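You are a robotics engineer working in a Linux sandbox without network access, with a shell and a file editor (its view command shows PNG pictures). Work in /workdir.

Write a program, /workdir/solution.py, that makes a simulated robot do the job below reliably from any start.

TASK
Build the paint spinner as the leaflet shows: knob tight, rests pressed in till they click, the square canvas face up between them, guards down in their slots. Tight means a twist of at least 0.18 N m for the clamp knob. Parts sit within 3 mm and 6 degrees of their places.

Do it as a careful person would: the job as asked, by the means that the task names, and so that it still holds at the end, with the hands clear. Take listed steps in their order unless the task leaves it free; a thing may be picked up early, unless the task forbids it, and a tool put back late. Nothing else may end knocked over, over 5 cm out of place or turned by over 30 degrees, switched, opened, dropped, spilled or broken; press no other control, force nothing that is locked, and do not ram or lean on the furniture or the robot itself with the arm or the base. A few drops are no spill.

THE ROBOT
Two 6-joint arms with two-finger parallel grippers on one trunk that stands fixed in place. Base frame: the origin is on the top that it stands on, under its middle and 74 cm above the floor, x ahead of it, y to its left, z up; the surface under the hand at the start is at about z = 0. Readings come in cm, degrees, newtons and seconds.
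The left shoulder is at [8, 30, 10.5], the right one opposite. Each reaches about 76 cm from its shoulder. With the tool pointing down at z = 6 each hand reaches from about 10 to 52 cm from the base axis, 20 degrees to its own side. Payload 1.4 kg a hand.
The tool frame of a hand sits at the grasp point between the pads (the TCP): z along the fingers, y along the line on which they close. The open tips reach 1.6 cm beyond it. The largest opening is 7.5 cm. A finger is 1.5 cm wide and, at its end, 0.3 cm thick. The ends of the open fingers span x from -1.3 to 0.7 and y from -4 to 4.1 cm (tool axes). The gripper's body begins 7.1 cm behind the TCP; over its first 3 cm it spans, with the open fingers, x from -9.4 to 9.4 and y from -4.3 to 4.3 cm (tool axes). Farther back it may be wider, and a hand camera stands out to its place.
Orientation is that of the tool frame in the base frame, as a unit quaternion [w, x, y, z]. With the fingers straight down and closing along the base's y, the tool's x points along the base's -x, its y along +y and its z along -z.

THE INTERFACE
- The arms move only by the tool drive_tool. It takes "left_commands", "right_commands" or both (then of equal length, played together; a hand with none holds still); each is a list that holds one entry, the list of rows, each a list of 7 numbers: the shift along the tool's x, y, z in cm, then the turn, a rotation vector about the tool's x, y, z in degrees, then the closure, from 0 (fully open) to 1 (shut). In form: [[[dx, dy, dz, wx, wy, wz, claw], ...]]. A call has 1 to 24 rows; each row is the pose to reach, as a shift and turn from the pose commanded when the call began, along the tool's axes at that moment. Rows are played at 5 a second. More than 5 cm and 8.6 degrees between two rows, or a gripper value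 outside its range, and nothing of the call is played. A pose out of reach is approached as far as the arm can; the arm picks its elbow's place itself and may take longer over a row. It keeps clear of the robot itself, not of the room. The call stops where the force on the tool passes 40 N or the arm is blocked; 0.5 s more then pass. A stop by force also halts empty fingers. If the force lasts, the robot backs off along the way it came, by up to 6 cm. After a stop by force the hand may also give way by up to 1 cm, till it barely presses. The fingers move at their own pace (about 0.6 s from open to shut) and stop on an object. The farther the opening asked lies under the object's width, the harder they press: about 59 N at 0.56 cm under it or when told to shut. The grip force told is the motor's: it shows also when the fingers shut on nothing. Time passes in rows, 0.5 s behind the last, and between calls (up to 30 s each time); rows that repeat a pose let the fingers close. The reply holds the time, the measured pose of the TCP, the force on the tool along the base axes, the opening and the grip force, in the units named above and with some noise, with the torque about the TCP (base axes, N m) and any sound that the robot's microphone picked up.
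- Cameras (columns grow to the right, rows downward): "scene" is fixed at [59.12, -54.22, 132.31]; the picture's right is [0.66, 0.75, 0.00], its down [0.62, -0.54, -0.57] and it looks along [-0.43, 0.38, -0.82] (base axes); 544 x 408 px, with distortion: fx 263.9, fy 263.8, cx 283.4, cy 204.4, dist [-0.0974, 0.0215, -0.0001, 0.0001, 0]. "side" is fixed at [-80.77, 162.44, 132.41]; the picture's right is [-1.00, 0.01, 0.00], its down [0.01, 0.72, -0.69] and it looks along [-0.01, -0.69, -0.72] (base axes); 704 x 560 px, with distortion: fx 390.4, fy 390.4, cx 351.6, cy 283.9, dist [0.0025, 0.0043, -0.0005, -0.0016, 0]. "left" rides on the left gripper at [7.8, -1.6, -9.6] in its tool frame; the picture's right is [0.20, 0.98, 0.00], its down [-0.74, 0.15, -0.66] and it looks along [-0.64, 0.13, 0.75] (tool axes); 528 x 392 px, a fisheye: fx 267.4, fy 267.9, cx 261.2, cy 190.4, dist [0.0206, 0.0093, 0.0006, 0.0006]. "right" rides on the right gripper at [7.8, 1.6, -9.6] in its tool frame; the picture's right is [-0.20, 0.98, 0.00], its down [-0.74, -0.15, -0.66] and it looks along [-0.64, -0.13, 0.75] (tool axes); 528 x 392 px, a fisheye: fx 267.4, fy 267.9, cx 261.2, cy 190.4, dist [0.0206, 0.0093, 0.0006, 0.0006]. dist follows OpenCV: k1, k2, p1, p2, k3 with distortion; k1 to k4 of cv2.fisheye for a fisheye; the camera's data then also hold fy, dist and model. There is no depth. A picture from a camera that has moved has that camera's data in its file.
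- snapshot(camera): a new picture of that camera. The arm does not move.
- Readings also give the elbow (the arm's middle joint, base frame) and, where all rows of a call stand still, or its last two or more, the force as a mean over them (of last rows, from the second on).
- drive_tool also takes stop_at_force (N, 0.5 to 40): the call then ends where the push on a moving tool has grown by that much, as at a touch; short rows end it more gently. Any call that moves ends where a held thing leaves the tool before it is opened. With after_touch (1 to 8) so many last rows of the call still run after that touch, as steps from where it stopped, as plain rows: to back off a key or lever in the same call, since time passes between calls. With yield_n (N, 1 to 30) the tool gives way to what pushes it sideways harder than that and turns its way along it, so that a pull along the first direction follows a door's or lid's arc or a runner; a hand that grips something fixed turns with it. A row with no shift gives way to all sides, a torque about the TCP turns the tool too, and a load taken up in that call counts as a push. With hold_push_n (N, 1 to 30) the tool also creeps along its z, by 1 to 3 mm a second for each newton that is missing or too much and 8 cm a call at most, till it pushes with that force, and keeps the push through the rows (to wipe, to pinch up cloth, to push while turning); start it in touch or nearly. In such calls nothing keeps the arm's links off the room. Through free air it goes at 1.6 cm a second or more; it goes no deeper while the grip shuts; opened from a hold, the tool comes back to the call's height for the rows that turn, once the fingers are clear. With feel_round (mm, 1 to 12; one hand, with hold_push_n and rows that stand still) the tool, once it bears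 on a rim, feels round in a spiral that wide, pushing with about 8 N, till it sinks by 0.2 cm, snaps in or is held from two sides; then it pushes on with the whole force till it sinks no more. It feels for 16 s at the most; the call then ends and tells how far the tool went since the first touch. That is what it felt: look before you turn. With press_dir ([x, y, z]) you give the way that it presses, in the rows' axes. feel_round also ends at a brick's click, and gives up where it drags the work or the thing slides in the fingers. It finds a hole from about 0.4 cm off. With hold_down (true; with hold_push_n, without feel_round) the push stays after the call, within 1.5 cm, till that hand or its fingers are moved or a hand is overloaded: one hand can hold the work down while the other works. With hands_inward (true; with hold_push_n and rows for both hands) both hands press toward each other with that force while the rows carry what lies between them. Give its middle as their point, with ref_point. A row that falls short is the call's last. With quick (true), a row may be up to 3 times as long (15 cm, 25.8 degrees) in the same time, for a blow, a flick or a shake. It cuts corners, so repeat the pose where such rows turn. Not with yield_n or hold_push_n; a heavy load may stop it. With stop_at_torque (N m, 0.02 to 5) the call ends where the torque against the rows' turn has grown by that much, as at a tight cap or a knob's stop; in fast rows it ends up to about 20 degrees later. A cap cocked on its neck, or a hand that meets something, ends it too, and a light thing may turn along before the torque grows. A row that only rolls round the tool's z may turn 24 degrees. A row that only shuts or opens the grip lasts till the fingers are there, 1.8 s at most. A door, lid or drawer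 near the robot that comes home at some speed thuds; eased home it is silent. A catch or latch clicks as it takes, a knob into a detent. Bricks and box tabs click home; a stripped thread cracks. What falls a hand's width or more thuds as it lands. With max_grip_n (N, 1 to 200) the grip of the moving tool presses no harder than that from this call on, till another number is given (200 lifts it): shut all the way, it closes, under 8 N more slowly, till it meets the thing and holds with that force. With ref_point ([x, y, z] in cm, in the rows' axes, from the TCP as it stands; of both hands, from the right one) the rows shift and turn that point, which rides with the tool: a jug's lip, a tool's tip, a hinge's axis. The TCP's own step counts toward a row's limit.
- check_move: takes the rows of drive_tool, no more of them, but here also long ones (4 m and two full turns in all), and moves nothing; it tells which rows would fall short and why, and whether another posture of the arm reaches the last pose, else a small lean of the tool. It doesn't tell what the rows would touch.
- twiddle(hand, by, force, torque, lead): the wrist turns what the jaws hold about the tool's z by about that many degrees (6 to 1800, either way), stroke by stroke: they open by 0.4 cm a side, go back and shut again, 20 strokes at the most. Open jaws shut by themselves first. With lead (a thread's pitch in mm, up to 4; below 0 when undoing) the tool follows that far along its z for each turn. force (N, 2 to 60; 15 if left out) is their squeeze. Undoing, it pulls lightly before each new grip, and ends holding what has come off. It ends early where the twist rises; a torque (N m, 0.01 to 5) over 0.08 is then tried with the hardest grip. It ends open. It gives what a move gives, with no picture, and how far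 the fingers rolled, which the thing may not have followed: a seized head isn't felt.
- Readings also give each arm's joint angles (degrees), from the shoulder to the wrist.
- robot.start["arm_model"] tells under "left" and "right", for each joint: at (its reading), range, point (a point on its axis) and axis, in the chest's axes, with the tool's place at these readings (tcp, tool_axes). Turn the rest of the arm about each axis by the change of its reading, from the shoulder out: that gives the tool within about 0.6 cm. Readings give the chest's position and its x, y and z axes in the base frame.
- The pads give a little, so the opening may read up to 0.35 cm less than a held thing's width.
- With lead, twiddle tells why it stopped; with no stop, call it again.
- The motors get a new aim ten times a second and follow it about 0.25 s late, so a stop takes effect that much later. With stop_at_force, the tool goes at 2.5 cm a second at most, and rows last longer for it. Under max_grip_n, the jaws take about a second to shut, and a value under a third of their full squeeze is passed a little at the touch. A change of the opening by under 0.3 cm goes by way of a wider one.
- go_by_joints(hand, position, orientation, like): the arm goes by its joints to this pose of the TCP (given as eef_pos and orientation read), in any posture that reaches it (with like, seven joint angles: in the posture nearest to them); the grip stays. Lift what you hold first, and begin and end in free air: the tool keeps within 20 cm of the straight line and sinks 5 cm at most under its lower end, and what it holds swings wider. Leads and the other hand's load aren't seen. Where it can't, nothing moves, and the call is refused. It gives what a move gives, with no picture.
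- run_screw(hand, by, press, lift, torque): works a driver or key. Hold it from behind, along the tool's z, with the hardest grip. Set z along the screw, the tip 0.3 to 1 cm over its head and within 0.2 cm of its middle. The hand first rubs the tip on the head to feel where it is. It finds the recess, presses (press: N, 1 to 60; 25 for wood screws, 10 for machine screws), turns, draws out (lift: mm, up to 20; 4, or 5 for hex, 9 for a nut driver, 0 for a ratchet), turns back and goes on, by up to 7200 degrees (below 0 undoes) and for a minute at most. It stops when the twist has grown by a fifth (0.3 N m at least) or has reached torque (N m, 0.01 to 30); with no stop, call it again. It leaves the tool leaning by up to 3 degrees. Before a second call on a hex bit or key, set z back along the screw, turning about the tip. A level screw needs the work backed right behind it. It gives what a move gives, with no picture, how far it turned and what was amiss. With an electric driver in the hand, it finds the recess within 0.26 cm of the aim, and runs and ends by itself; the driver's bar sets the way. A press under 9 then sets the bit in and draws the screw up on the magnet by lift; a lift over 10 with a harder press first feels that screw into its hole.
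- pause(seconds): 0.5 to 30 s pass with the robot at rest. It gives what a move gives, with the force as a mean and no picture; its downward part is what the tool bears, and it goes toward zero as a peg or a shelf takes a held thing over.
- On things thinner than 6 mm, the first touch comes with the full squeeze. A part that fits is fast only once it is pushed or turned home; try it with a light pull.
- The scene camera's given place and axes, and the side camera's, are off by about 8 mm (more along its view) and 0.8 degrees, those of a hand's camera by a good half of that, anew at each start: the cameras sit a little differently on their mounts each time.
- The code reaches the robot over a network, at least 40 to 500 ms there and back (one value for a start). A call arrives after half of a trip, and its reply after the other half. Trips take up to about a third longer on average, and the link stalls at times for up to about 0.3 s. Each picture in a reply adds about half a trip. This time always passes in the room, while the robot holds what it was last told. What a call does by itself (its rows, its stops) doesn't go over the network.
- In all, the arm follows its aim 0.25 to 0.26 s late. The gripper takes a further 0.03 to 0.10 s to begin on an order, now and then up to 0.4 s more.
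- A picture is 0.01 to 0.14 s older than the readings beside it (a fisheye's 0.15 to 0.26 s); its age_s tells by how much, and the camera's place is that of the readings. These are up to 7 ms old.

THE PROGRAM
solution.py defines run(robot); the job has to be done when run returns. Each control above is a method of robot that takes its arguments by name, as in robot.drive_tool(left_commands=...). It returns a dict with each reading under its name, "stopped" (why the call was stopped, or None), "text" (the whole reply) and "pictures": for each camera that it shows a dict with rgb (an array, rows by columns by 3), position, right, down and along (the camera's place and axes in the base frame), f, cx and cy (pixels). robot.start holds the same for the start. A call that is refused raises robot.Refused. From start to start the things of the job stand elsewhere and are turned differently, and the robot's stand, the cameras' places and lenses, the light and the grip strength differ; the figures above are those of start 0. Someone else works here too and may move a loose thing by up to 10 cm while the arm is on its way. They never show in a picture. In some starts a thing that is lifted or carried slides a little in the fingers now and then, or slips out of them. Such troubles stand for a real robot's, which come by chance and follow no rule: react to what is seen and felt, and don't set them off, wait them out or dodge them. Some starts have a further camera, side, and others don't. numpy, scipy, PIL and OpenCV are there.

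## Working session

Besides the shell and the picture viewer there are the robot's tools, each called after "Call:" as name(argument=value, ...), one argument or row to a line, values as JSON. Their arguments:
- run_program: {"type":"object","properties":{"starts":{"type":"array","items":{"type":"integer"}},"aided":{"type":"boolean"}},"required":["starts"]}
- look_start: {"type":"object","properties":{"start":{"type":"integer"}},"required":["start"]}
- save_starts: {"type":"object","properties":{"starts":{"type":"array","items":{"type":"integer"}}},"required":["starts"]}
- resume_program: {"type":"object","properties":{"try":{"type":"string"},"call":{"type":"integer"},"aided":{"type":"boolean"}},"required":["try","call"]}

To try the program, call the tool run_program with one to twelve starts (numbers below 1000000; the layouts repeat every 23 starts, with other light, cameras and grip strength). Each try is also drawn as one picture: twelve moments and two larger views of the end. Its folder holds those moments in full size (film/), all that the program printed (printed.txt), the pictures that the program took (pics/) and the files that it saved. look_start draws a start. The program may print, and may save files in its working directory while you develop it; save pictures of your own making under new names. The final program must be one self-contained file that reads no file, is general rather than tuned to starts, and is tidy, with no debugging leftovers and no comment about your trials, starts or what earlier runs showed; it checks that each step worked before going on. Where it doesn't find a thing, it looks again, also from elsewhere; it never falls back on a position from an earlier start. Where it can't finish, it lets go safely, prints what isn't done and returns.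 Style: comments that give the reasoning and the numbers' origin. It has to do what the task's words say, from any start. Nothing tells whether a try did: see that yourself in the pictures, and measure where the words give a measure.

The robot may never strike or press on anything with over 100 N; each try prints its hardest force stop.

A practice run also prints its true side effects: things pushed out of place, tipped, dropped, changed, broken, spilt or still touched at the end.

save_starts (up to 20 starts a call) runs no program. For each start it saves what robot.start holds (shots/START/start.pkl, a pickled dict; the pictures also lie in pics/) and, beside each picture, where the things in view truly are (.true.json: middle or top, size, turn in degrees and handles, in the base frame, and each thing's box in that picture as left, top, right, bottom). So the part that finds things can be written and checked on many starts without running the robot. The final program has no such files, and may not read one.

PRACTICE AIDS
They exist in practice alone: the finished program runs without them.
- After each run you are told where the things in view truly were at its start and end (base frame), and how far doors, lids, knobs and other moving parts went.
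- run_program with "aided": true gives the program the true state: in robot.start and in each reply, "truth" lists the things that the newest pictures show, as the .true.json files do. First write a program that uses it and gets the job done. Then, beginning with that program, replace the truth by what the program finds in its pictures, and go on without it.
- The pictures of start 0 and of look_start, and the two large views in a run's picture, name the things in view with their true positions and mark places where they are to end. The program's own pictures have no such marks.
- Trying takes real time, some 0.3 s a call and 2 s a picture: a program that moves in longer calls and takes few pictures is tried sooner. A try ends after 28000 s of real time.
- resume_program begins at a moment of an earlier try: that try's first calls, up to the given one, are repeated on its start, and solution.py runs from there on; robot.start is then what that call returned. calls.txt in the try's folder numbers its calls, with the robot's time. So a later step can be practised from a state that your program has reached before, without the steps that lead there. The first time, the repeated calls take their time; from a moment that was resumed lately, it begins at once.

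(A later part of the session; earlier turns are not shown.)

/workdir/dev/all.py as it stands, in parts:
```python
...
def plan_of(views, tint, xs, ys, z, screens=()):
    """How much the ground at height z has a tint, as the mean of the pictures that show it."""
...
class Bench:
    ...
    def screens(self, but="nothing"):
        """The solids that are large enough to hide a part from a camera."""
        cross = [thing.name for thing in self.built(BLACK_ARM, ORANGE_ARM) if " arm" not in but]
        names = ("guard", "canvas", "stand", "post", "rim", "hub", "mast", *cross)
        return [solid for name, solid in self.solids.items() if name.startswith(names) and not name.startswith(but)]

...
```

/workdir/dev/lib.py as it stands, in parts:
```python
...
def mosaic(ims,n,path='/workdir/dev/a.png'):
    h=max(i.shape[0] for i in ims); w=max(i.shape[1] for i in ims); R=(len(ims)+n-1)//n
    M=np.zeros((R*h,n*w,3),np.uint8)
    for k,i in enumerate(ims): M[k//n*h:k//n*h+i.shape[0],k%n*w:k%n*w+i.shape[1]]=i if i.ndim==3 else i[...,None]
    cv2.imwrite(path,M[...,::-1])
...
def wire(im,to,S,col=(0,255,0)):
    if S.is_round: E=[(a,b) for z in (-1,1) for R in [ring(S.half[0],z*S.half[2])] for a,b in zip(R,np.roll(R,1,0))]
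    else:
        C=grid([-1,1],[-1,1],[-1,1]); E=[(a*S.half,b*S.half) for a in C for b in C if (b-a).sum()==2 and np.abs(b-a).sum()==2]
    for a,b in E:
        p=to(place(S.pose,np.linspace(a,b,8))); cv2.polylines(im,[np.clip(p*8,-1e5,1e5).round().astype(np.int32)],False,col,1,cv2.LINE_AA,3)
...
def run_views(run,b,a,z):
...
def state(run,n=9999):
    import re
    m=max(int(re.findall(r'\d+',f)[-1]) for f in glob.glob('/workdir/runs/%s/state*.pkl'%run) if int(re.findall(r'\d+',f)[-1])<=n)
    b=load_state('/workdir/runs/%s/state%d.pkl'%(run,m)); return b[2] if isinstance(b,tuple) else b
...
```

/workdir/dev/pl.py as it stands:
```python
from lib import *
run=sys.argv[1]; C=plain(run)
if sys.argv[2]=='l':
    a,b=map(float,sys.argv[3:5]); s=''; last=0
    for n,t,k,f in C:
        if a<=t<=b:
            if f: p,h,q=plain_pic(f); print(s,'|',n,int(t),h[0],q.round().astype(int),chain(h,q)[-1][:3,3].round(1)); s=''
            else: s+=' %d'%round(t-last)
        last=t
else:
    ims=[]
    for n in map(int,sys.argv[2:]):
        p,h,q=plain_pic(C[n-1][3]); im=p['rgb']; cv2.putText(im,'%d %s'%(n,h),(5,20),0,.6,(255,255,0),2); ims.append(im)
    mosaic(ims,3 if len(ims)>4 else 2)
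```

View /workdir/dev/a.png

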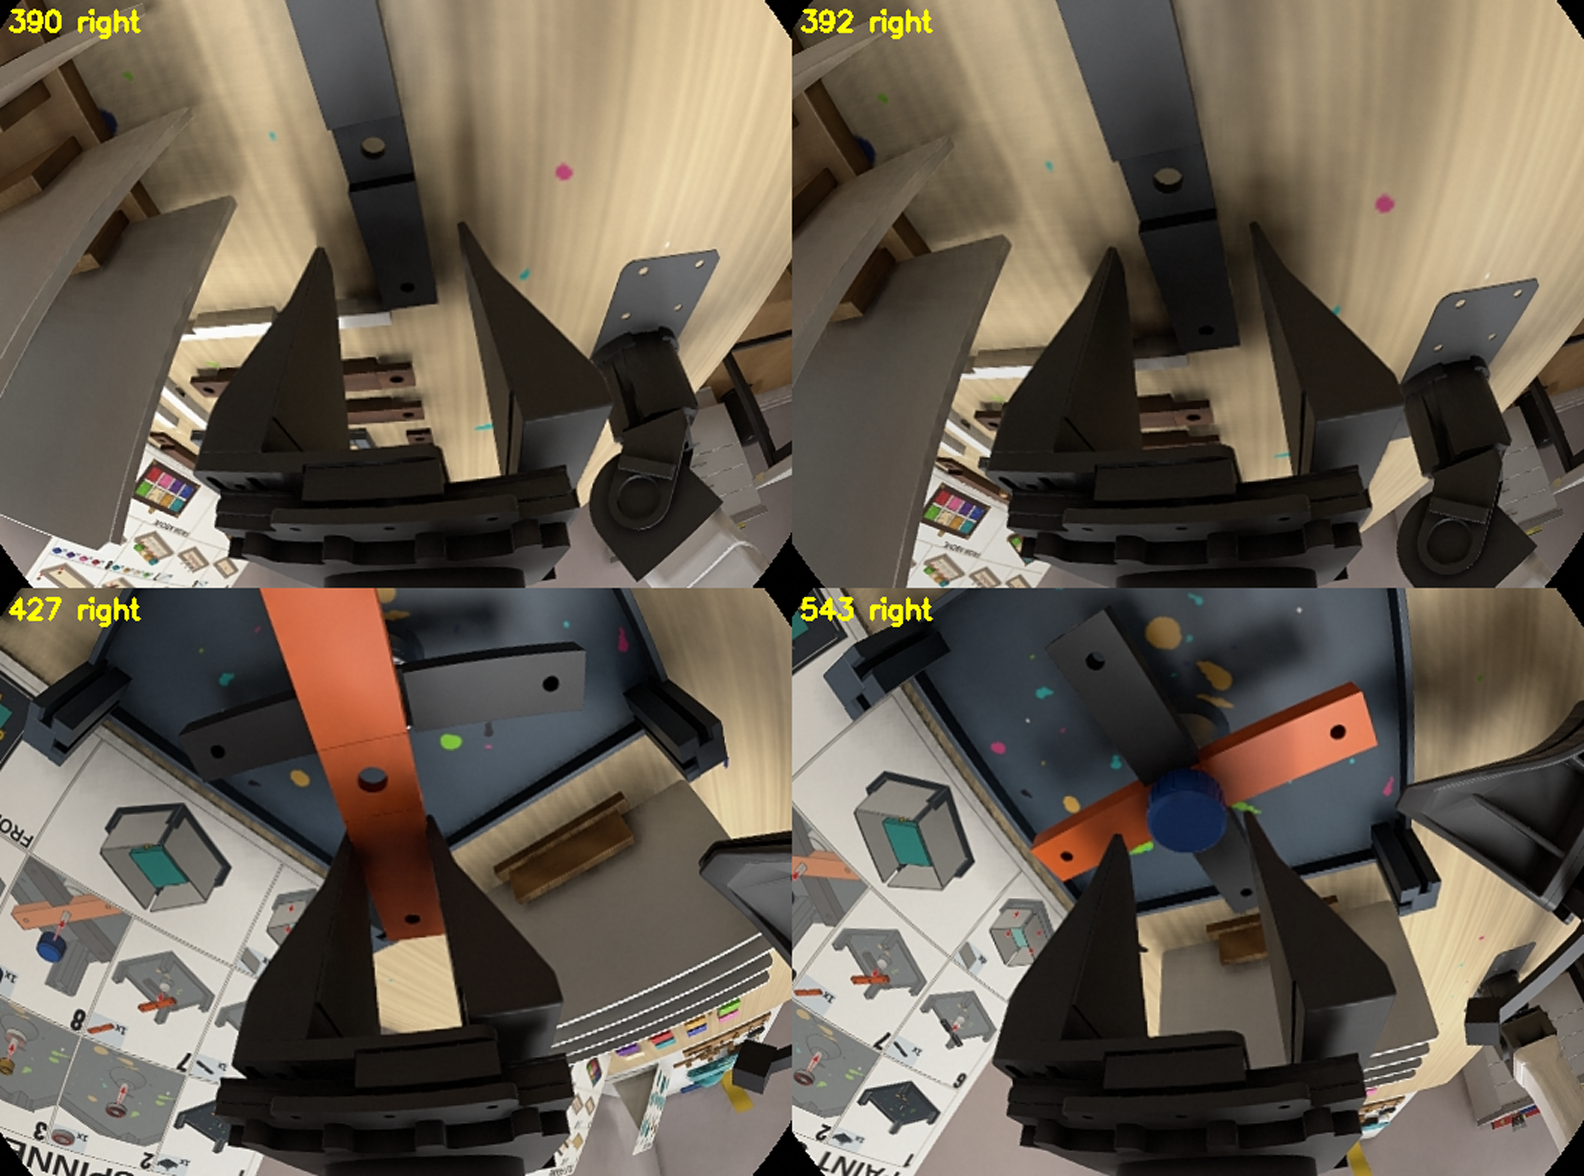

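```bash
cd /workdir/dev; python3 - <<'E'
import cv2,glob,numpy as np
ims=[]
for f in sorted(glob.glob('../runs/033_start1010/film/*')):
    a=cv2.imread(f); s=a.shape[1]/533
    c=a[int(60*s):int(150*s),int(130*s):int(250*s)]
    c=cv2.resize(c,(480,360),interpolation=cv2.INTER_CUBIC); cv2.putText(c,f.split('/')[-1],(5,20),0,.6,(0,255,255),2); ims.append(c)
print(a.shape)
ims=[ims[i] for i in (0,6,7,8,9,10,11,5,4)]
cv2.imwrite('a.png',np.vstack([np.hstack(ims[i:i+3]) for i in (0,3,6)]))
E
python3 pl.py 033_start1010 l 1700 2110 | cut -c1-110
```

```text
(400, 640, 3)
 2 | 761 1700 r [-23   5 155 -64 -65  89] [ 39.1 -25.5  15. ]
 | 762 1701 l [-52  33  39  64   4  87] [ 41.9 -11.2  28.5]
 3 2 | 765 1705 r [-24  14 153 -70 -69  89] [ 39.3 -25.9  12.5]
 | 766 1706 l [-52  33  39  64   4  87] [ 41.9 -11.3  28.5]
 2 2 1 2 1 3 | 773 1718 r [-33  16 157 -72 -78  85] [ 36.  -29.2  10.7]
 | 774 1718 l [-52  33  39  64   4  87] [ 41.9 -11.3  28.5]
 18 2 5 3 | 779 1747 r [50 22 70 66 20 49] [35.8  1.  16.8]
 3 2 2 | 783 1754 r [47 24 75 59 19 47] [37.7  0.9 12.8]
 2 | 785 1756 r [48 24 75 59 19 47] [37.6  0.8 13.1]
 2 3 5 2 5 1 | 792 1774 r [-3 -1 84 67 -3  2] [ 39.2 -30.8  22.7]
 | 793 1774 l [-53  34  49  70  21 -86] [ 28.4 -15.7  21.9]
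 3 2 | 796 1779 r [-4 -2 91 61 -3  1] [ 39.6 -31.   20.3]
 | 797 1780 l [-53  34  49  70  21 -86] [ 28.4 -15.7  21.9]
 3 2 5 2 | 802 1792 r [-3 -2 89 62 -3  1] [ 39.6 -31.   21.4]
 | 803 1792 l [-53  34  49  69  21 -86] [ 28.4 -15.8  21.8]
 3 2 2 | 807 1799 r [-3 -6 96 56 -3  2] [ 39.5 -30.9  20.4]
 | 808 1799 l [-53  34  50  69  21 -86] [ 28.4 -15.8  21.8]
 3 2 2 2 | 813 1808 r [ -3  -7 102  51  -3   2] [ 39.6 -30.7  18. ]
 | 814 1808 l [-53  34  50  69  21 -86] [ 28.4 -15.8  21.8]
 3 | 816 1811 r [ -3  -7 106  47  -4   2] [ 39.5 -30.9  16.3]
 | 817 1812 l [-53  34  50  69  21 -86] [ 28.4 -15.8  21.8]
 3 2 1 1 2 | 823 1822 r [ -4 -12 110  48  -4   2] [ 37.6 -31.   16.7]
 | 824 1822 l [-53  34  50  69  21 -86] [ 28.4 -15.8  21.8]
 5 3 | 827 1830 r [19  1 83 81  2  6] [ 32.7 -20.8  20.8]
 4 | 829 1834 r [-13  -5  85  84 -14 -76] [ 33.5 -36.6  23.2]
 14 1 | 832 1848 l [-49  -1 103  51 -34 -39] [33.7  9.  16. ]
 3 | 834 1852 l [-44   2 107  41 -31 -35] [36.5  9.2 12.9]
 2 | 836 1855 l [-43   1 109  39 -29 -34] [36.6  9.5 12.6]
 2 3 6 8 5 1 4 | 844 1884 l [-60  44  24  75  17  24] [ 29.  -16.8  22.4]
 | 845 1884 r [-63 -34 110  79 -42 -87] [ 21.7 -43.1  23.5]
 3 2 2 2 | 850 1892 l [-60  34  49  58  19  23] [ 28.8 -17.   20.4]
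 | 851 1893 r [-63 -34 110  79 -42 -87] [ 21.7 -43.1  23.4]
 3 2 2 2 5 2 | 858 1908 l [-60  33  47  59  20  23] [ 28.9 -17.1  22.1]
 | 859 1909 r [-63 -34 110  79 -43 -87] [ 21.7 -43.   23.4]
 3 2 | 862 1914 l [-60  33  51  56  20  23] [ 28.9 -17.1  20.5]
 | 863 1914 r [-63 -34 110  79 -43 -87] [ 21.7 -43.   23.4]
 3 2 5 2 | 868 1926 l [-60  31  59  49  19  23] [ 28.9 -17.2  18.4]
 | 869 1926 r [-63 -34 110  79 -43 -87] [ 21.7 -43.   23.4]
 3 | 871 1929 l [-59  30  65  45  20  23] [ 29.1 -17.1  16.8]
 | 872 1930 r [-63 -34 110  79 -43 -87] [ 21.7 -43.   23.4]
 3 2 1 2 2 | 878 1940 l [-57  23  76  40  22  25] [ 29.3 -14.6  16.6]
 | 879 1941 r [-63 -34 110  79 -43 -87] [ 21.7 -43.   23.4]
 9 12 2 | 883 1963 l [-65 -25 152  -8 -65 -21] [30.  13.  13.1]
 3 2 | 886 1968 l [-55 -19 153 -20 -57 -17] [33.8 13.2 11.8]
 2 3 5 5 5 3 | 893 1991 l [-32  54  35  24  53  19] [ 52.6 -14.3  21.5]
 | 894 1991 r [  26   -6  103   77   28 -103] [ 35.9 -28.4  19.9]
 3 2 2 | 898 1998 l [-32  50  55  -2  56  10] [ 52.8 -14.6  19.4]
 | 899 1998 r [  26   -6  103   77   28 -103] [ 35.9 -28.4  19.9]
 3 2 2 2 5 2 | 906 2013 l [-32  49  59  -5  55  11] [ 52.7 -15.   17.4]
 | 907 2014 r [  26   -6  103   77   28 -103] [ 35.9 -28.4  19.9]
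 3 | 909 2017 l [-32  50  62 -11  56  10] [ 52.8 -14.8  15.8]
 | 910 2017 r [  26   -6  103   77   28 -103] [ 35.9 -28.4  19.9]
 3 2 1 2 2 | 916 2028 l [-28  47  74 -20  60  11] [ 52.9 -10.9  13.5]
 | 917 2028 r [  26   -6  103   77   28 -103] [ 35.9 -28.4  19.9]
 6 3 5 4 | 922 2046 r [55 25 67 65 26 53] [35.   4.7 16.5]
 3 | 924 2050 r [53 28 71 57 26 51] [37.7  4.9 13.2]
 2 3 2 5 1 | 930 2064 r [39 12 74 65 20 38] [39.  -7.2 21.7]
 | 931 2064 l [-22 -30 145   2  38  41] [32.5 10.3 15.9]
 3 | 933 2067 r [39 11 78 62 20 38] [39.3 -7.3 20.4]
 | 934 2068 l [-22 -30 145   2  38  41] [32.4 10.3 15.9]
 3 2 2 2 2 | 940 2078 r [39 11 83 57 20 39] [39.3 -7.2 18.1]
 | 941 2079 l [-22 -30 145   2  38  41] [32.4 10.3 15.9]
 3 | 943 2082 r [39 10 88 53 20 38] [39.2 -7.2 16.7]
 | 944 2082 l [-22 -30 145   2  38  41] [32.4 10.3 15.9]
 3 2 1 1 2 | 950 2093 r [42  5 93 52 21 40] [37.  -7.  16.6]
 | 951 2093 l [-22 -30 145   2  38  41] [32.4 10.4 15.9]
```

View /workdir/dev/a.png

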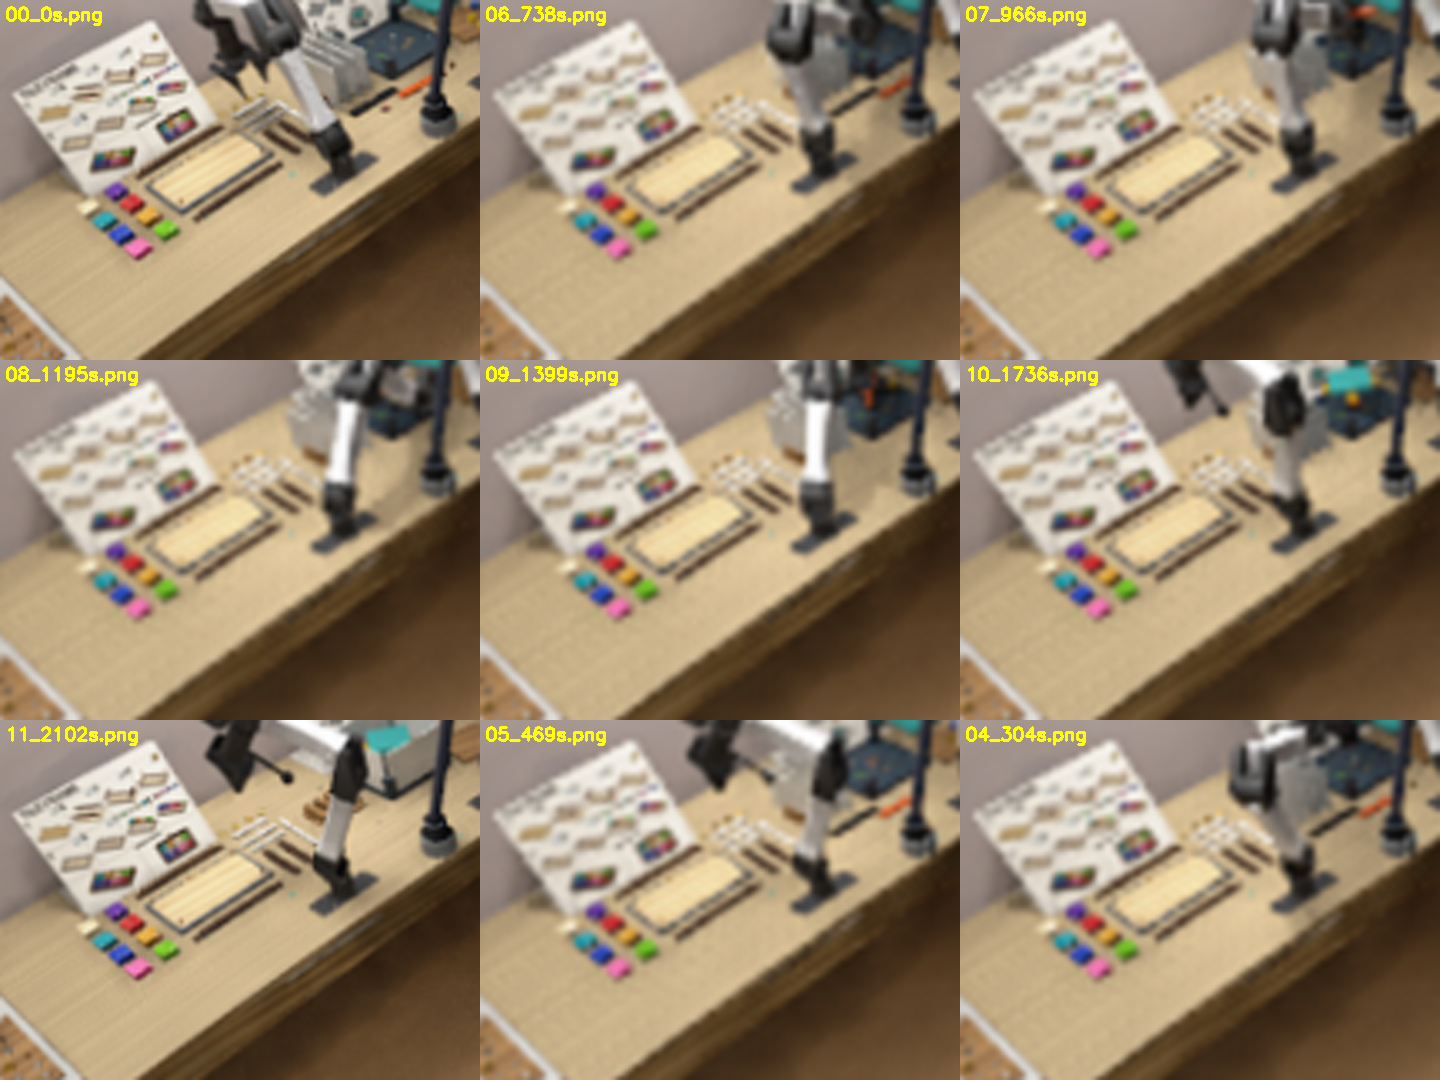

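```bash
cd /workdir/dev; ls ../shots | head -50 | tr '\n' ' '; grep -n '"board' src/*; cat t11.py; cat two.sh; sed -n 1,60p lib.py
```

```text
0 1 10 11 12 13 14 15 16 17 18 19 2 20 21 22 3 4 5 6 7 8 9 src/40_parts.py:154:BOARD = Kind("board", 1, (17.5, 17.5, 1.2), "brown", [grid([-8.73, 8.73], [-8.73, 8.73], [0, 1.2])], turns=4,
src/50_bench.py:280:                    if name.startswith(("board", "tray")) or " arm" in name]
# whole job on a kinematic stand-in from true layouts: tests planning only. usage: t11.py part(0/1) [list]
import sys,json; sys.path.insert(0,'dev')
import lib
from lib import *
class Fake:
    Refused=ZeroDivisionError
    def __init__(s,n):
        s.start=pickle.load(open(f'shots/{n}/start.pkl','rb')); s.r={k:v for k,v in s.start.items() if k!='pictures'}; s.r['text']='click'
        s.T={h:chain(h,Arm(s,h,{}).q)[-1] for h in SIDE}; s.minw={h:0 for h in SIDE}; s.strokes=0; s.calls=0
    def drive_tool(s,**k):
        s.r['stopped']=None; s.calls+=1
        for h in SIDE:
            if h+'_commands' in k:
                r=np.array(k[h+'_commands'][0][-1]); s.T[h]=s.T[h]@twist(r[:6]); q=joints_of(h,s.T[h]); g=-SIDE[h]
                s.r.update({h+'_joint angles':[g*q[0],q[1],0,q[2],q[3],90+g*q[4],g*q[5]],h+'_eef_pos':s.T[h][:3,3],h+'_grip_width':max(s.minw[h],7.5*(1-r[6]))}); s.r['time']+=len(k[h+'_commands'][0])/5+.8
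                s.r[h+'_wrist_torque']=[0,0,.5*(s.strokes>3)]
        if 'stop_at_torque' in k:
            s.strokes+=1
            if s.strokes>3: s.r['stopped']='torque'
        return dict(s.r)
class B(Builder):
    first={SPACER:shift([18,-8,0]),BEARING:shift([18,-8,0])}
    def sight_loose(s,h,r): s.robot.minw[h.arm.hand]=h.width-.1; s.robot.r['time']+=.5
    def look_at_base(s,*a): s.robot.r['time']+=1.5; return []
    def aim(s,*a): s.robot.r['time']+=1.5; return True
    def sight_cross(s,*a): pass
    def fit_built(s,t,p,*a): return p,1
    def look_again(s,*a): pass
    def find(s,k):
        if not s.loose(k): t=Thing(k,s.first[k],1); s.put(t,t.pose)
        t=min(s.loose(k),key=lambda t:tilt(t.pose))
        if "move" in t.tried and tilt(t.pose)<50: s.put(t,shift(s.ground_under(t.middle)*k.is_round*UP)@flattened(t.pose))
        0; s.first=dict(s.first); s.first[k]=t.pose; return t
    def grip_cross(s,arm,*a): s.robot.minw[arm.hand]=2.7; super().grip_cross(arm,*a)
    def free_helper(s):
        super().free_helper(); s.robot.minw={h:0 for h in SIDE}
    def feel(s,h,*a): return True
def scene(s):
    r=Fake(s); b=B(r); T={}
    for f in glob.glob(f'shots/{s}/**/*.true.json',recursive=True):
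        J=json.load(open(f))
        for t in (J if isinstance(J,list) else [v for v in J.values() if isinstance(v,list)][0]):
            if t not in T.setdefault(t['name'],[]) and all(u['centre']!=t['centre'] for u in T[t['name']]): T[t['name']].append(t)
    t=T['spinner base'][0]; b.base=upright([*t['centre'][:2],0],t['yaw']+90); b.add_base(); b.set_wall(min(b.wall_y,b.base[1,3]-49))
    b.raise_hands()
    del b.solids['unseen']; b.solids['leaflets']=Solid.spanning([0,b.wall_y+20,-1],[25,b.wall_y+66,32],shift([b.base[0,3]+15,0,0])@turn(1,25))
    b.solids["clutter"] = Solid.spanning([-200, -200, -50], [200, 200, 2.2])
    for k in KINDS:
        for t in T.get(TN.get(k.name,'spinner parts board'),[]):
            th=Thing(k,true_pose({'W':np.eye(4)},k,t),1); th.tilt=t['tilt']; b.put(th,th.pose)
            if t['tilt']>8 and k.is_round:
                y=TILT.get((s%23,k.name)); print(s,k.name,t) if y is None else b.put(th,upright(t['centre'],y)@turn(1,min(t['tilt'],180-t['tilt']))@shift(-k.middle))
    b.add_supports(); b.narrow_view={}
    for arm in b.arms:
        b.narrow_view[arm] = View(r.start["pictures"][arm.hand], arm, arm.q); b.narrow_view[arm].clear = b.narrow_view[arm].clear_of_hand(0.5)
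    return b
OUT=[]; TILT={(9,'knob'):5,(13,'bearing'):-159,(1,'spacer'):179,(2,'knob'):0,(3,'bearing'):10,(8,'bearing'):-179,(13,'spacer'):15}
class REC: last_truth=[]
lib.REC=REC
def nt(*a):
    if a[0]=='==': OUT.append('%s%.0f'%(a[2][0],a[3])+'D'*(a[-1] is None))
    elif a[0]=='TROUBLE': OUT.append('!'+a[1][9:-2]+a[2][:1500])
    elif a[0]=='guards' and min(a[1])>3: OUT.append(''.join('FLNR....'[i] for i in a[2])+str(a[3]))
    elif a[0]=='canvas': OUT.append(' '.join('%.1f'%c for c,_ in a[1]))
    elif a[0]=='steady': OUT.append("(%d,%d)"%(a[1],a[3]))
import traceback; lib._tb=traceback; lib.note=nt; lib.rel=lib.tell=lib.sense=lambda *a:''
if __name__=='__main__':
  S=eval(sys.argv[2]) if len(sys.argv)>2 else range(23)
  for s in list(S)[int(sys.argv[1])::2]:
    b=scene(s); OUT.clear(); T0=time.time()
    steps=b.steps(); import os
    if os.environ.get('G'):
        steps=steps[12:]
        for t in list(b.things):
            if t.kind not in (GUARD,BOARD): b.put(t,None)
        c=Thing(CANVAS,None,1); c.is_built_in=True; b.put(c,b.base@upright(CANVAS_Z*UP,20))
    if os.environ.get('C'):
        steps=steps[11:]
        for t in list(b.things):
            if t.kind not in (GUARD,BOARD,CANVAS): b.put(t,None)
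        def add(k,P): c=Thing(k,None,1); c.is_built_in=True; b.put(c,P)
        for k,z,y in ((HUB,HUB_Z,0),(BLACK_ARM,ARM_Z,33),(ORANGE_ARM,ARM_Z,123),(KNOB,KNOB_Z,0)): add(k,b.base@upright(z*UP,y))
        for h in b.holes(): add(REST,h[2])
    for name,plan,fin in steps[:int(os.environ.get('N',99))]:
        OUT.append(name.split()[-1 if 'bear' in name else 0][:3].upper()); t0=time.time()
        try: b.install(plan,fin)
        except Exception as e:
            import traceback; OUT.append('FAILED '+(repr(e) if isinstance(e,Trouble) else traceback.format_exc()[-700:])); break
        if time.time()-t0>15: OUT.append('[%ds]'%(time.time()-t0))
    print(s,*OUT,'| cpu',round(time.time()-T0),'sim',round(b.robot.r['time']),flush=True)
export OMP_NUM_THREADS=1 OPENBLAS_NUM_THREADS=1; python3 $1 0 $2 > /tmp/a 2>&1 & python3 $1 1 $2 > /tmp/b 2>&1; wait; cat /tmp/a /tmp/b
import glob,pickle,sys,time
exec(compile(''.join(open(f).read() for f in sorted(glob.glob('/workdir/dev/src/*.py'))),'/workdir/dev/all.py','exec'))
open('/workdir/dev/all.py','w').write(''.join(open(f).read() for f in sorted(glob.glob('/workdir/dev/src/*.py'))))
np.set_printoptions(precision=2,suppress=True,linewidth=170)
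def note(*a): print(*a)
class _R: pass
def load_views(path):
    D=pickle.load(open(path+'/views.pkl','rb')); st=pickle.load(open('/workdir/shots/3/start.pkl','rb')); r=_R(); r.start=st
    arms={h:Arm(r,h,{}) for h in SIDE}; V=[]
    for d in D['views']:
        a=arms[d['hand']]; a.errors=d['errors']; a.width=d['width']
        v=View(dict(st['pictures'][d['hand']],rgb=cv2.imdecode(d['rgb'],1)),a,d['q']); v.tag=d['tag']; V.append(v)
    for a in arms.values(): a.colour_cast=measure_colour_cast([v for v in V if v.arm is a][:8],D['base'])
    D['V']=V; del D['views']; return D
def mosaic(ims,n,path='/workdir/dev/a.png'):
    h=max(i.shape[0] for i in ims); w=max(i.shape[1] for i in ims); R=(len(ims)+n-1)//n
    M=np.zeros((R*h,n*w,3),np.uint8)
    for k,i in enumerate(ims): M[k//n*h:k//n*h+i.shape[0],k%n*w:k%n*w+i.shape[1]]=i if i.ndim==3 else i[...,None]
    cv2.imwrite(path,M[...,::-1])
def crop(v,p,half,size,img=None):
    c=v.pixels(np.array(p,float)) if len(p)==3 else np.array(p,float); s=size/(2*half)
    M=np.array([[s,0,size/2-s*c[0]],[0,s,size/2-s*c[1]]]); return cv2.warpAffine(v.rgb if img is None else img,M,(size,size),flags=cv2.INTER_CUBIC),M
def rect(v,p,half,size):
    "upright perspective crop centred on p; half in cm"
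    d=unit(p-v.eye); r=unit(np.cross(d,UP)); dn=np.cross(d,r); a=np.linspace(-half,half,size)
    P=p+a[None,:,None]*r+a[:,None,None]*dn; px=v.pixels(P).astype(np.float32)
    def to(X):
        X=np.asarray(X,float)-v.eye; X=X*(norm(p-v.eye)/(X@d))[...,None]; return np.stack([X@r,X@dn],-1)/half*(size-1)/2+(size-1)/2
    return cv2.remap(v.rgb,px[...,0],px[...,1],cv2.INTER_CUBIC),to
SURVEYS=['runs/007_start0','runs/007_start3']+sorted(glob.glob('runs/008_*'))
TN={'bearing':'ball bearing','spacer':'brass spacer','hub':'spinner hub','black arm':'black spinner arm','orange arm':'orange spinner arm','knob':'clamp knob','rest':'canvas rest','canvas':'square canvas','guard':'splash guard'}
def true_pose(D,k,t): return D['W']@upright(t['centre'],t['yaw'])@shift(-k.middle-UP*{'hub':1.3,'rest':.15}.get(k.name,0))
def draw(k,P,v,half=None,size=200,reach=2.5):
    im,to=rect(v,place(P,k.pieces[0].mean(0)*[0,0,1]),half or k.size.max()*.55+1.2,size); tr=trace(k,P,v,reach)
    if tr:
        for p,m in zip(to(place(P,tr[0])),tr[3]): cv2.circle(im,tuple((p*8).round().astype(int)),5,(int(255*(1-m)),int(255*m),255*int(m<.5)),-1,cv2.LINE_AA,3)
    return im
def wire(im,to,S,col=(0,255,0)):
    if S.is_round: E=[(a,b) for z in (-1,1) for R in [ring(S.half[0],z*S.half[2])] for a,b in zip(R,np.roll(R,1,0))]
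    else:
        C=grid([-1,1],[-1,1],[-1,1]); E=[(a*S.half,b*S.half) for a in C for b in C if (b-a).sum()==2 and np.abs(b-a).sum()==2]
    for a,b in E:
        p=to(place(S.pose,np.linspace(a,b,8))); cv2.polylines(im,[np.clip(p*8,-1e5,1e5).round().astype(np.int32)],False,col,1,cv2.LINE_AA,3)
def bench_of(D):
    r=_R(); r.start=pickle.load(open('/workdir/shots/3/start.pkl','rb')); b=Bench(r); b.base=D['base']
    for a in b.arms:
        o=[v.arm for v in D['V'] if v.arm.hand==a.hand][0]; a.errors=o.errors; a.colour_cast=o.colour_cast
    b.add_base(); return b
def against_truth(b,W,truth):
    out=[]
    for t in b.things:
        k=t.kind; d=[(place(t.pose,k.middle+UP*{'hub':1.3,'rest':.15}.get(k.name,0))-place(W,np.array(u['centre'])),u['tilt']) for u in truth.get(TN.get(k.name,'spinner parts board'),[])]
        d=min(d,key=lambda x:norm(x[0])) if d else (np.ones(3)*9,0)
        if k is not BOARD and (5>norm(d[0])>.65 or norm(d[0])>7 or abs(d[0][2])>.3 or abs(d[1]-tilt(t.pose))>4 or not t.is_sure): out.append('%s %.2f %s tilt %d/%d'%(k.name,t.score,d[0].round(1),tilt(t.pose),d[1]))
    return '; '.join(out+['NO '+k.name for k in KINDS if sum(t.kind is k for t in b.things)<k.count])
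def why(b,arm,tools,opening,ignore=()):
    import collections
    q=arm.joints_for(tools.reshape(-1,4,4)); ok=room_in_joints(q)>2; C=collections.Counter(joints=int((~ok).sum())); best=(-99,)
    for i in np.flatnonzero(ok):
        c,r=arm.balls(q[i],opening,NO_LOAD); tot=float(arm.clearance(q[i],opening,NO_LOAD,('clutter','other arm',*ignore)))
```

```bash
cd /workdir/dev; grep -n "def plan_of" -A28 src/40_parts.py src/30_view.py | cut -d- -f3- ; sed -n 60,140p lib.py | cut -c1-260
```

```text
src/40_parts.py:287:def plan_of(views, tint, xs, ys, z, screens=()):
    """How much the ground at height z has a tint, as the mean of the pictures that show it."""
    points = grid(xs, ys, [z])
    total, weights = np.zeros(len(points)), np.full(len(points), 5.0)
    for view in views:
        near = np.flatnonzero(norm(points - view.eye) < min(60, 2.2 * (view.eye[2] - z)))
        near = near[view.shows(points[near])]
        for solid in screens:
            near = near[~solid.hides(view.eye, points[near])]
        columns, rows = np.round(view.pixels(points[near])).astype(int).T
        weight = np.minimum(view.focal[0] / norm(points[near] - view.eye), 12) ** 2
        total[near] += weight * view.likeness(tint, view.smooth[rows, columns] / np.float32(64))
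        weights[near] += weight
    return (total / weights).reshape(len(xs), -1).astype(np.float32), weights.reshape(len(xs), -1) > 6


def likely_places(kind, views, low, high, count, screens=(), taken=()):
    """Upright poses outside the solids `taken` at which the pictures show a patch of the part's tint
    and size, best first."""
    xs, ys = (np.arange(a, b, 1 / PLAN_SCALE) for a, b in zip(low, high))
    half = np.abs(kind.pieces[0][:, :2]).max(0)
    span = np.arange(-int((norm(half) + 1.3) * PLAN_SCALE), int((norm(half) + 1.3) * PLAN_SCALE) + 1) / PLAN_SCALE
    options, responses = [], []
    for level in kind.levels:
        plan = plan_of(views, kind.tint, xs, ys, level + kind.pieces[0][:, 2].mean(), screens)[0]
        for yaw in [0] if kind.is_round else np.arange(0, 360 / kind.turns, 2 if kind is GUARD else 4):
            body = Solid(turn(2, yaw), [*half, 9], kind.is_round)
            gap = body.distance(grid(span, span, [0])).reshape(len(span), -1)
            inside, around = gap < 0.05, (gap > 0.5) & (gap < 1.3)
        c,r=arm.balls(q[i],opening,NO_LOAD); tot=float(arm.clearance(q[i],opening,NO_LOAD,('clutter','other arm',*ignore)))
        g={n:(s.distance(c)-r) for n,s in b.solids.items() if not n.startswith(('clutter',*ignore))}; n=min(g,key=lambda n:g[n].min())
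        key='ok' if tot>.05 else 'wrist' if tot==-99 else 'own' if tot<g[n].min()-1e-6 else n[:8]+':%.1f'%r[g[n].argmin()]
        C[key]+=1
        if tot>best[0]: best=(round(tot,2),key,n,int(i),q[i].round())
    return C.most_common(7),best
def closeups(kinds=None,pat='*'):
    r=_R(); r.start=pickle.load(open('/workdir/shots/3/start.pkl','rb'))
    for f in sorted(glob.glob('/workdir/dev/data/%s.pkl'%pat)):
        for c in pickle.load(open(f,'rb')):
            if kinds and c['kind'] not in kinds: continue
            c['run']=f[18:-4]; c['k']=k=[k for k in KINDS if k.name==c['kind']][0]; c['V']=[]
            for d in c['views']:
                a=Arm(r,d['hand'],{}); a.errors,a.colour_cast,a.width,a.q=d['errors'],d['cast'],d['width'],d['q']
                v=View(dict(d['pic'],rgb=cv2.imdecode(d['pic']['rgb'],1)),a,d['q']); v.pose,v.doubt=d['pose'],d['doubt']; c['V'].append(v)
            c['true']=true_pose(c,k,c['t']) if c['t'] else None
            yield c
def fits(pat,who=None,kind=None):
    r=_R(); r.start=pickle.load(open('/workdir/shots/3/start.pkl','rb'))
    def arm(hand,q,width,errors):
        a=Arm(r,hand,{}); a.q,a.width,a.errors=q,width,errors; return a
    for f in sorted(glob.glob('/workdir/dev/fits/%s.pkl'%pat)):
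        for c in pickle.load(open(f,'rb')):
            if who and c['who'] not in who or kind and c['kind'] not in kind: continue
            V=[]
            for d in c['views']:
                a=arm(d['hand'],d['q'],d['width'],d['errors']); a.colour_cast=d['cast']
                v=View(dict(rgb=cv2.imdecode(d['png'],1),f=d['focal'][0],fy=d['focal'][1],cx=d['centre'][0],cy=d['centre'][1],dist=d['lens'][3::-1]),a,d['q']); v.pose,v.doubt=d['pose'],d['doubt']; V.append(v)
            c['views']=V; c['screens']=[Solid(*s) if len(s)==3 else arm(*s) for s in c['screens']]; c['kind']=k=globals()[c['kind']]; c['true']=None
            if c['tbase']:
                W=c['base']@inverse(upright([*c['tbase']['centre'][:2],0],c['tbase']['yaw']+90)); c['centre']=k.middle+UP*{'hub':1.3,'rest':.15}.get(k.name,0)
                T=[(place(W,np.array(t['centre'])),t['tilt']) for t in c['truth'] if t['name']==TN[k.name]]
                if T: c['true'],c['tilt']=min(T,key=lambda t:norm(t[0]-place(c['pose'],c['centre'])))
            yield c
def load_state(path,n=3):
    class U(pickle.Unpickler):
        def persistent_load(s,k): return None if k=='REC' else globals()[k]
    _,truth,b,more=U(open(path,'rb')).load(); b.truth=truth; return b
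def rel(*a): return ''
tell=sense=rel
def run_views(run,b,a,z):
    "views of a run's log (calls a..z) rebuilt with the arms of state b; no replay"
    L=pickle.load(open('/workdir/runs/%s/log.pkl'%run,'rb')); V={}; w={}
    for i,(n,k,r) in enumerate(L[:z+1]):
        for h in SIDE: w[h]=r.get(h+'_grip_width',w.get(h))
        if n=='snapshot' and i>=a:
            arm=b.left if k['camera']=='left' else b.right; p=r['pictures'][arm.hand]; p=dict(p,rgb=cv2.imdecode(p['rgb'],1)); keep=arm.width; arm.width=w[arm.hand]
            V[i]=v=arm.view_of(p,joints_of(arm.hand,pose_of_picture(p)@inverse(arm.read_mount))); v.n=i; v.truth=r.get('truth'); arm.width=keep
    return V
def state(run,n=9999):
    import re
    m=max(int(re.findall(r'\d+',f)[-1]) for f in glob.glob('/workdir/runs/%s/state*.pkl'%run) if int(re.findall(r'\d+',f)[-1])<=n)
    b=load_state('/workdir/runs/%s/state%d.pkl'%(run,m)); return b[2] if isinstance(b,tuple) else b
def gfits(pat='*'):
    "held-guard holds; c['looks'] entries get views/screens by load_look"
    for f in sorted(glob.glob('/workdir/dev/gfits/%s.pkl'%pat)):
        yield from pickle.load(open(f,'rb'))
_ST=None
def load_look(c,k):
    global _ST
    if _ST is None: _ST=_R(); _ST.start=pickle.load(open('/workdir/shots/3/start.pkl','rb'))
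    V=[]
    for d in k['views']:
        a=Arm(_ST,d['hand'],{}); a.q,a.width,a.errors,a.colour_cast=d['q'],d['width'],d['errors'],d['cast']
        v=View(dict(rgb=cv2.imdecode(d['png'],1),f=d['focal'][0],fy=d['focal'][1],cx=d['centre'][0],cy=d['centre'][1],dist=d['lens'][3::-1]),a,d['q']); v.pose,v.doubt=d['pose'],d['doubt']; V.append(v)
    return V,[Solid(*s) for s in k['screens']]+[V[0].arm]
def noted(pat,regex):
    "yields (run, n, match, bench, log, views(n-1,n), true(kind)) for notes that match; bench = last checkpoint with the arms as read then"
    import re
    for f in sorted(glob.glob('/workdir/runs/%s/notes.txt'%pat)):
        run=f.split('/')[3]; M=list(re.finditer(r'\[(\d+) \d+s\] '+regex,open(f).read()))
        if not M: continue
        L=pickle.load(open('/workdir/runs/%s/log.pkl'%run,'rb'))
        for m in M:
            n=int(m[1]); b=state(run,n-2); b.text=m.string[:m.start()]
            def view(i):
                r=[x[2] for x in L[:i] if x[0]=='drive_tool' and 'text' in x[2]][-1]
                for a in b.arms: a.take_readings(r); a.opening=a.width
                arm=b.left if L[i][1]['camera']=='left' else b.right; p=L[i][2]['pictures'][arm.hand]; p=dict(p,rgb=cv2.imdecode(p['rgb'],1))
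                return arm.view_of(p,joints_of(arm.hand,pose_of_picture(p)@inverse(arm.read_mount)))
            tb=[t for x in L[:n+1] for t in (x[2].get('truth') or []) if t['name']=='spinner base'][-1]; W=b.base@inverse(upright([*tb['centre'][:2],0],tb['yaw']+90))
```

```bash
cd /workdir; cat > /tmp/q.py <<'E'
from lib import *
ims=[]
for run in sorted(glob.glob('/workdir/runs/03[12]_start*'))[:24]:
    run=run.split('/')[-1]
    import re
    S=sorted(int(re.findall(r'\d+',f)[-1]) for f in glob.glob('/workdir/runs/%s/state*.pkl'%run))
    if not S: continue
    b=state(run,S[0])
    V=list(run_views(run,b,0,80).values())
    xs,ys=np.arange(8,60,0.5),np.arange(-8,44,0.5)
    w,seen=plan_of(V,'wood',xs,ys,0.5,b.screens())
    im=np.stack([w*255,w*255,np.where(seen,w*255,160)],-1).clip(0,255).astype(np.uint8)
    im=cv2.resize(im,None,fx=2.5,fy=2.5,interpolation=cv2.INTER_NEAREST)
    to=lambda P:(P[...,[1,0]]-[-8,8])*5
    for n,s in b.solids.items():
        if n.startswith(('guard','black','orange','stand','canvas')): wire(im,to,s)
    cv2.line(im,(140,0),(140,260),(255,0,0),1)
    cv2.putText(im,str(int(run.split('start')[1])%23),(5,15),0,.5,(255,0,0),2); ims.append(im)
mosaic(ims,6)
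E
cd dev; time PYTHONPATH=.:$PYTHONPATH python3 /tmp/q.py
```

```text
real	0m16.420s
user	0m12.196s
sys	0m1.287s
```

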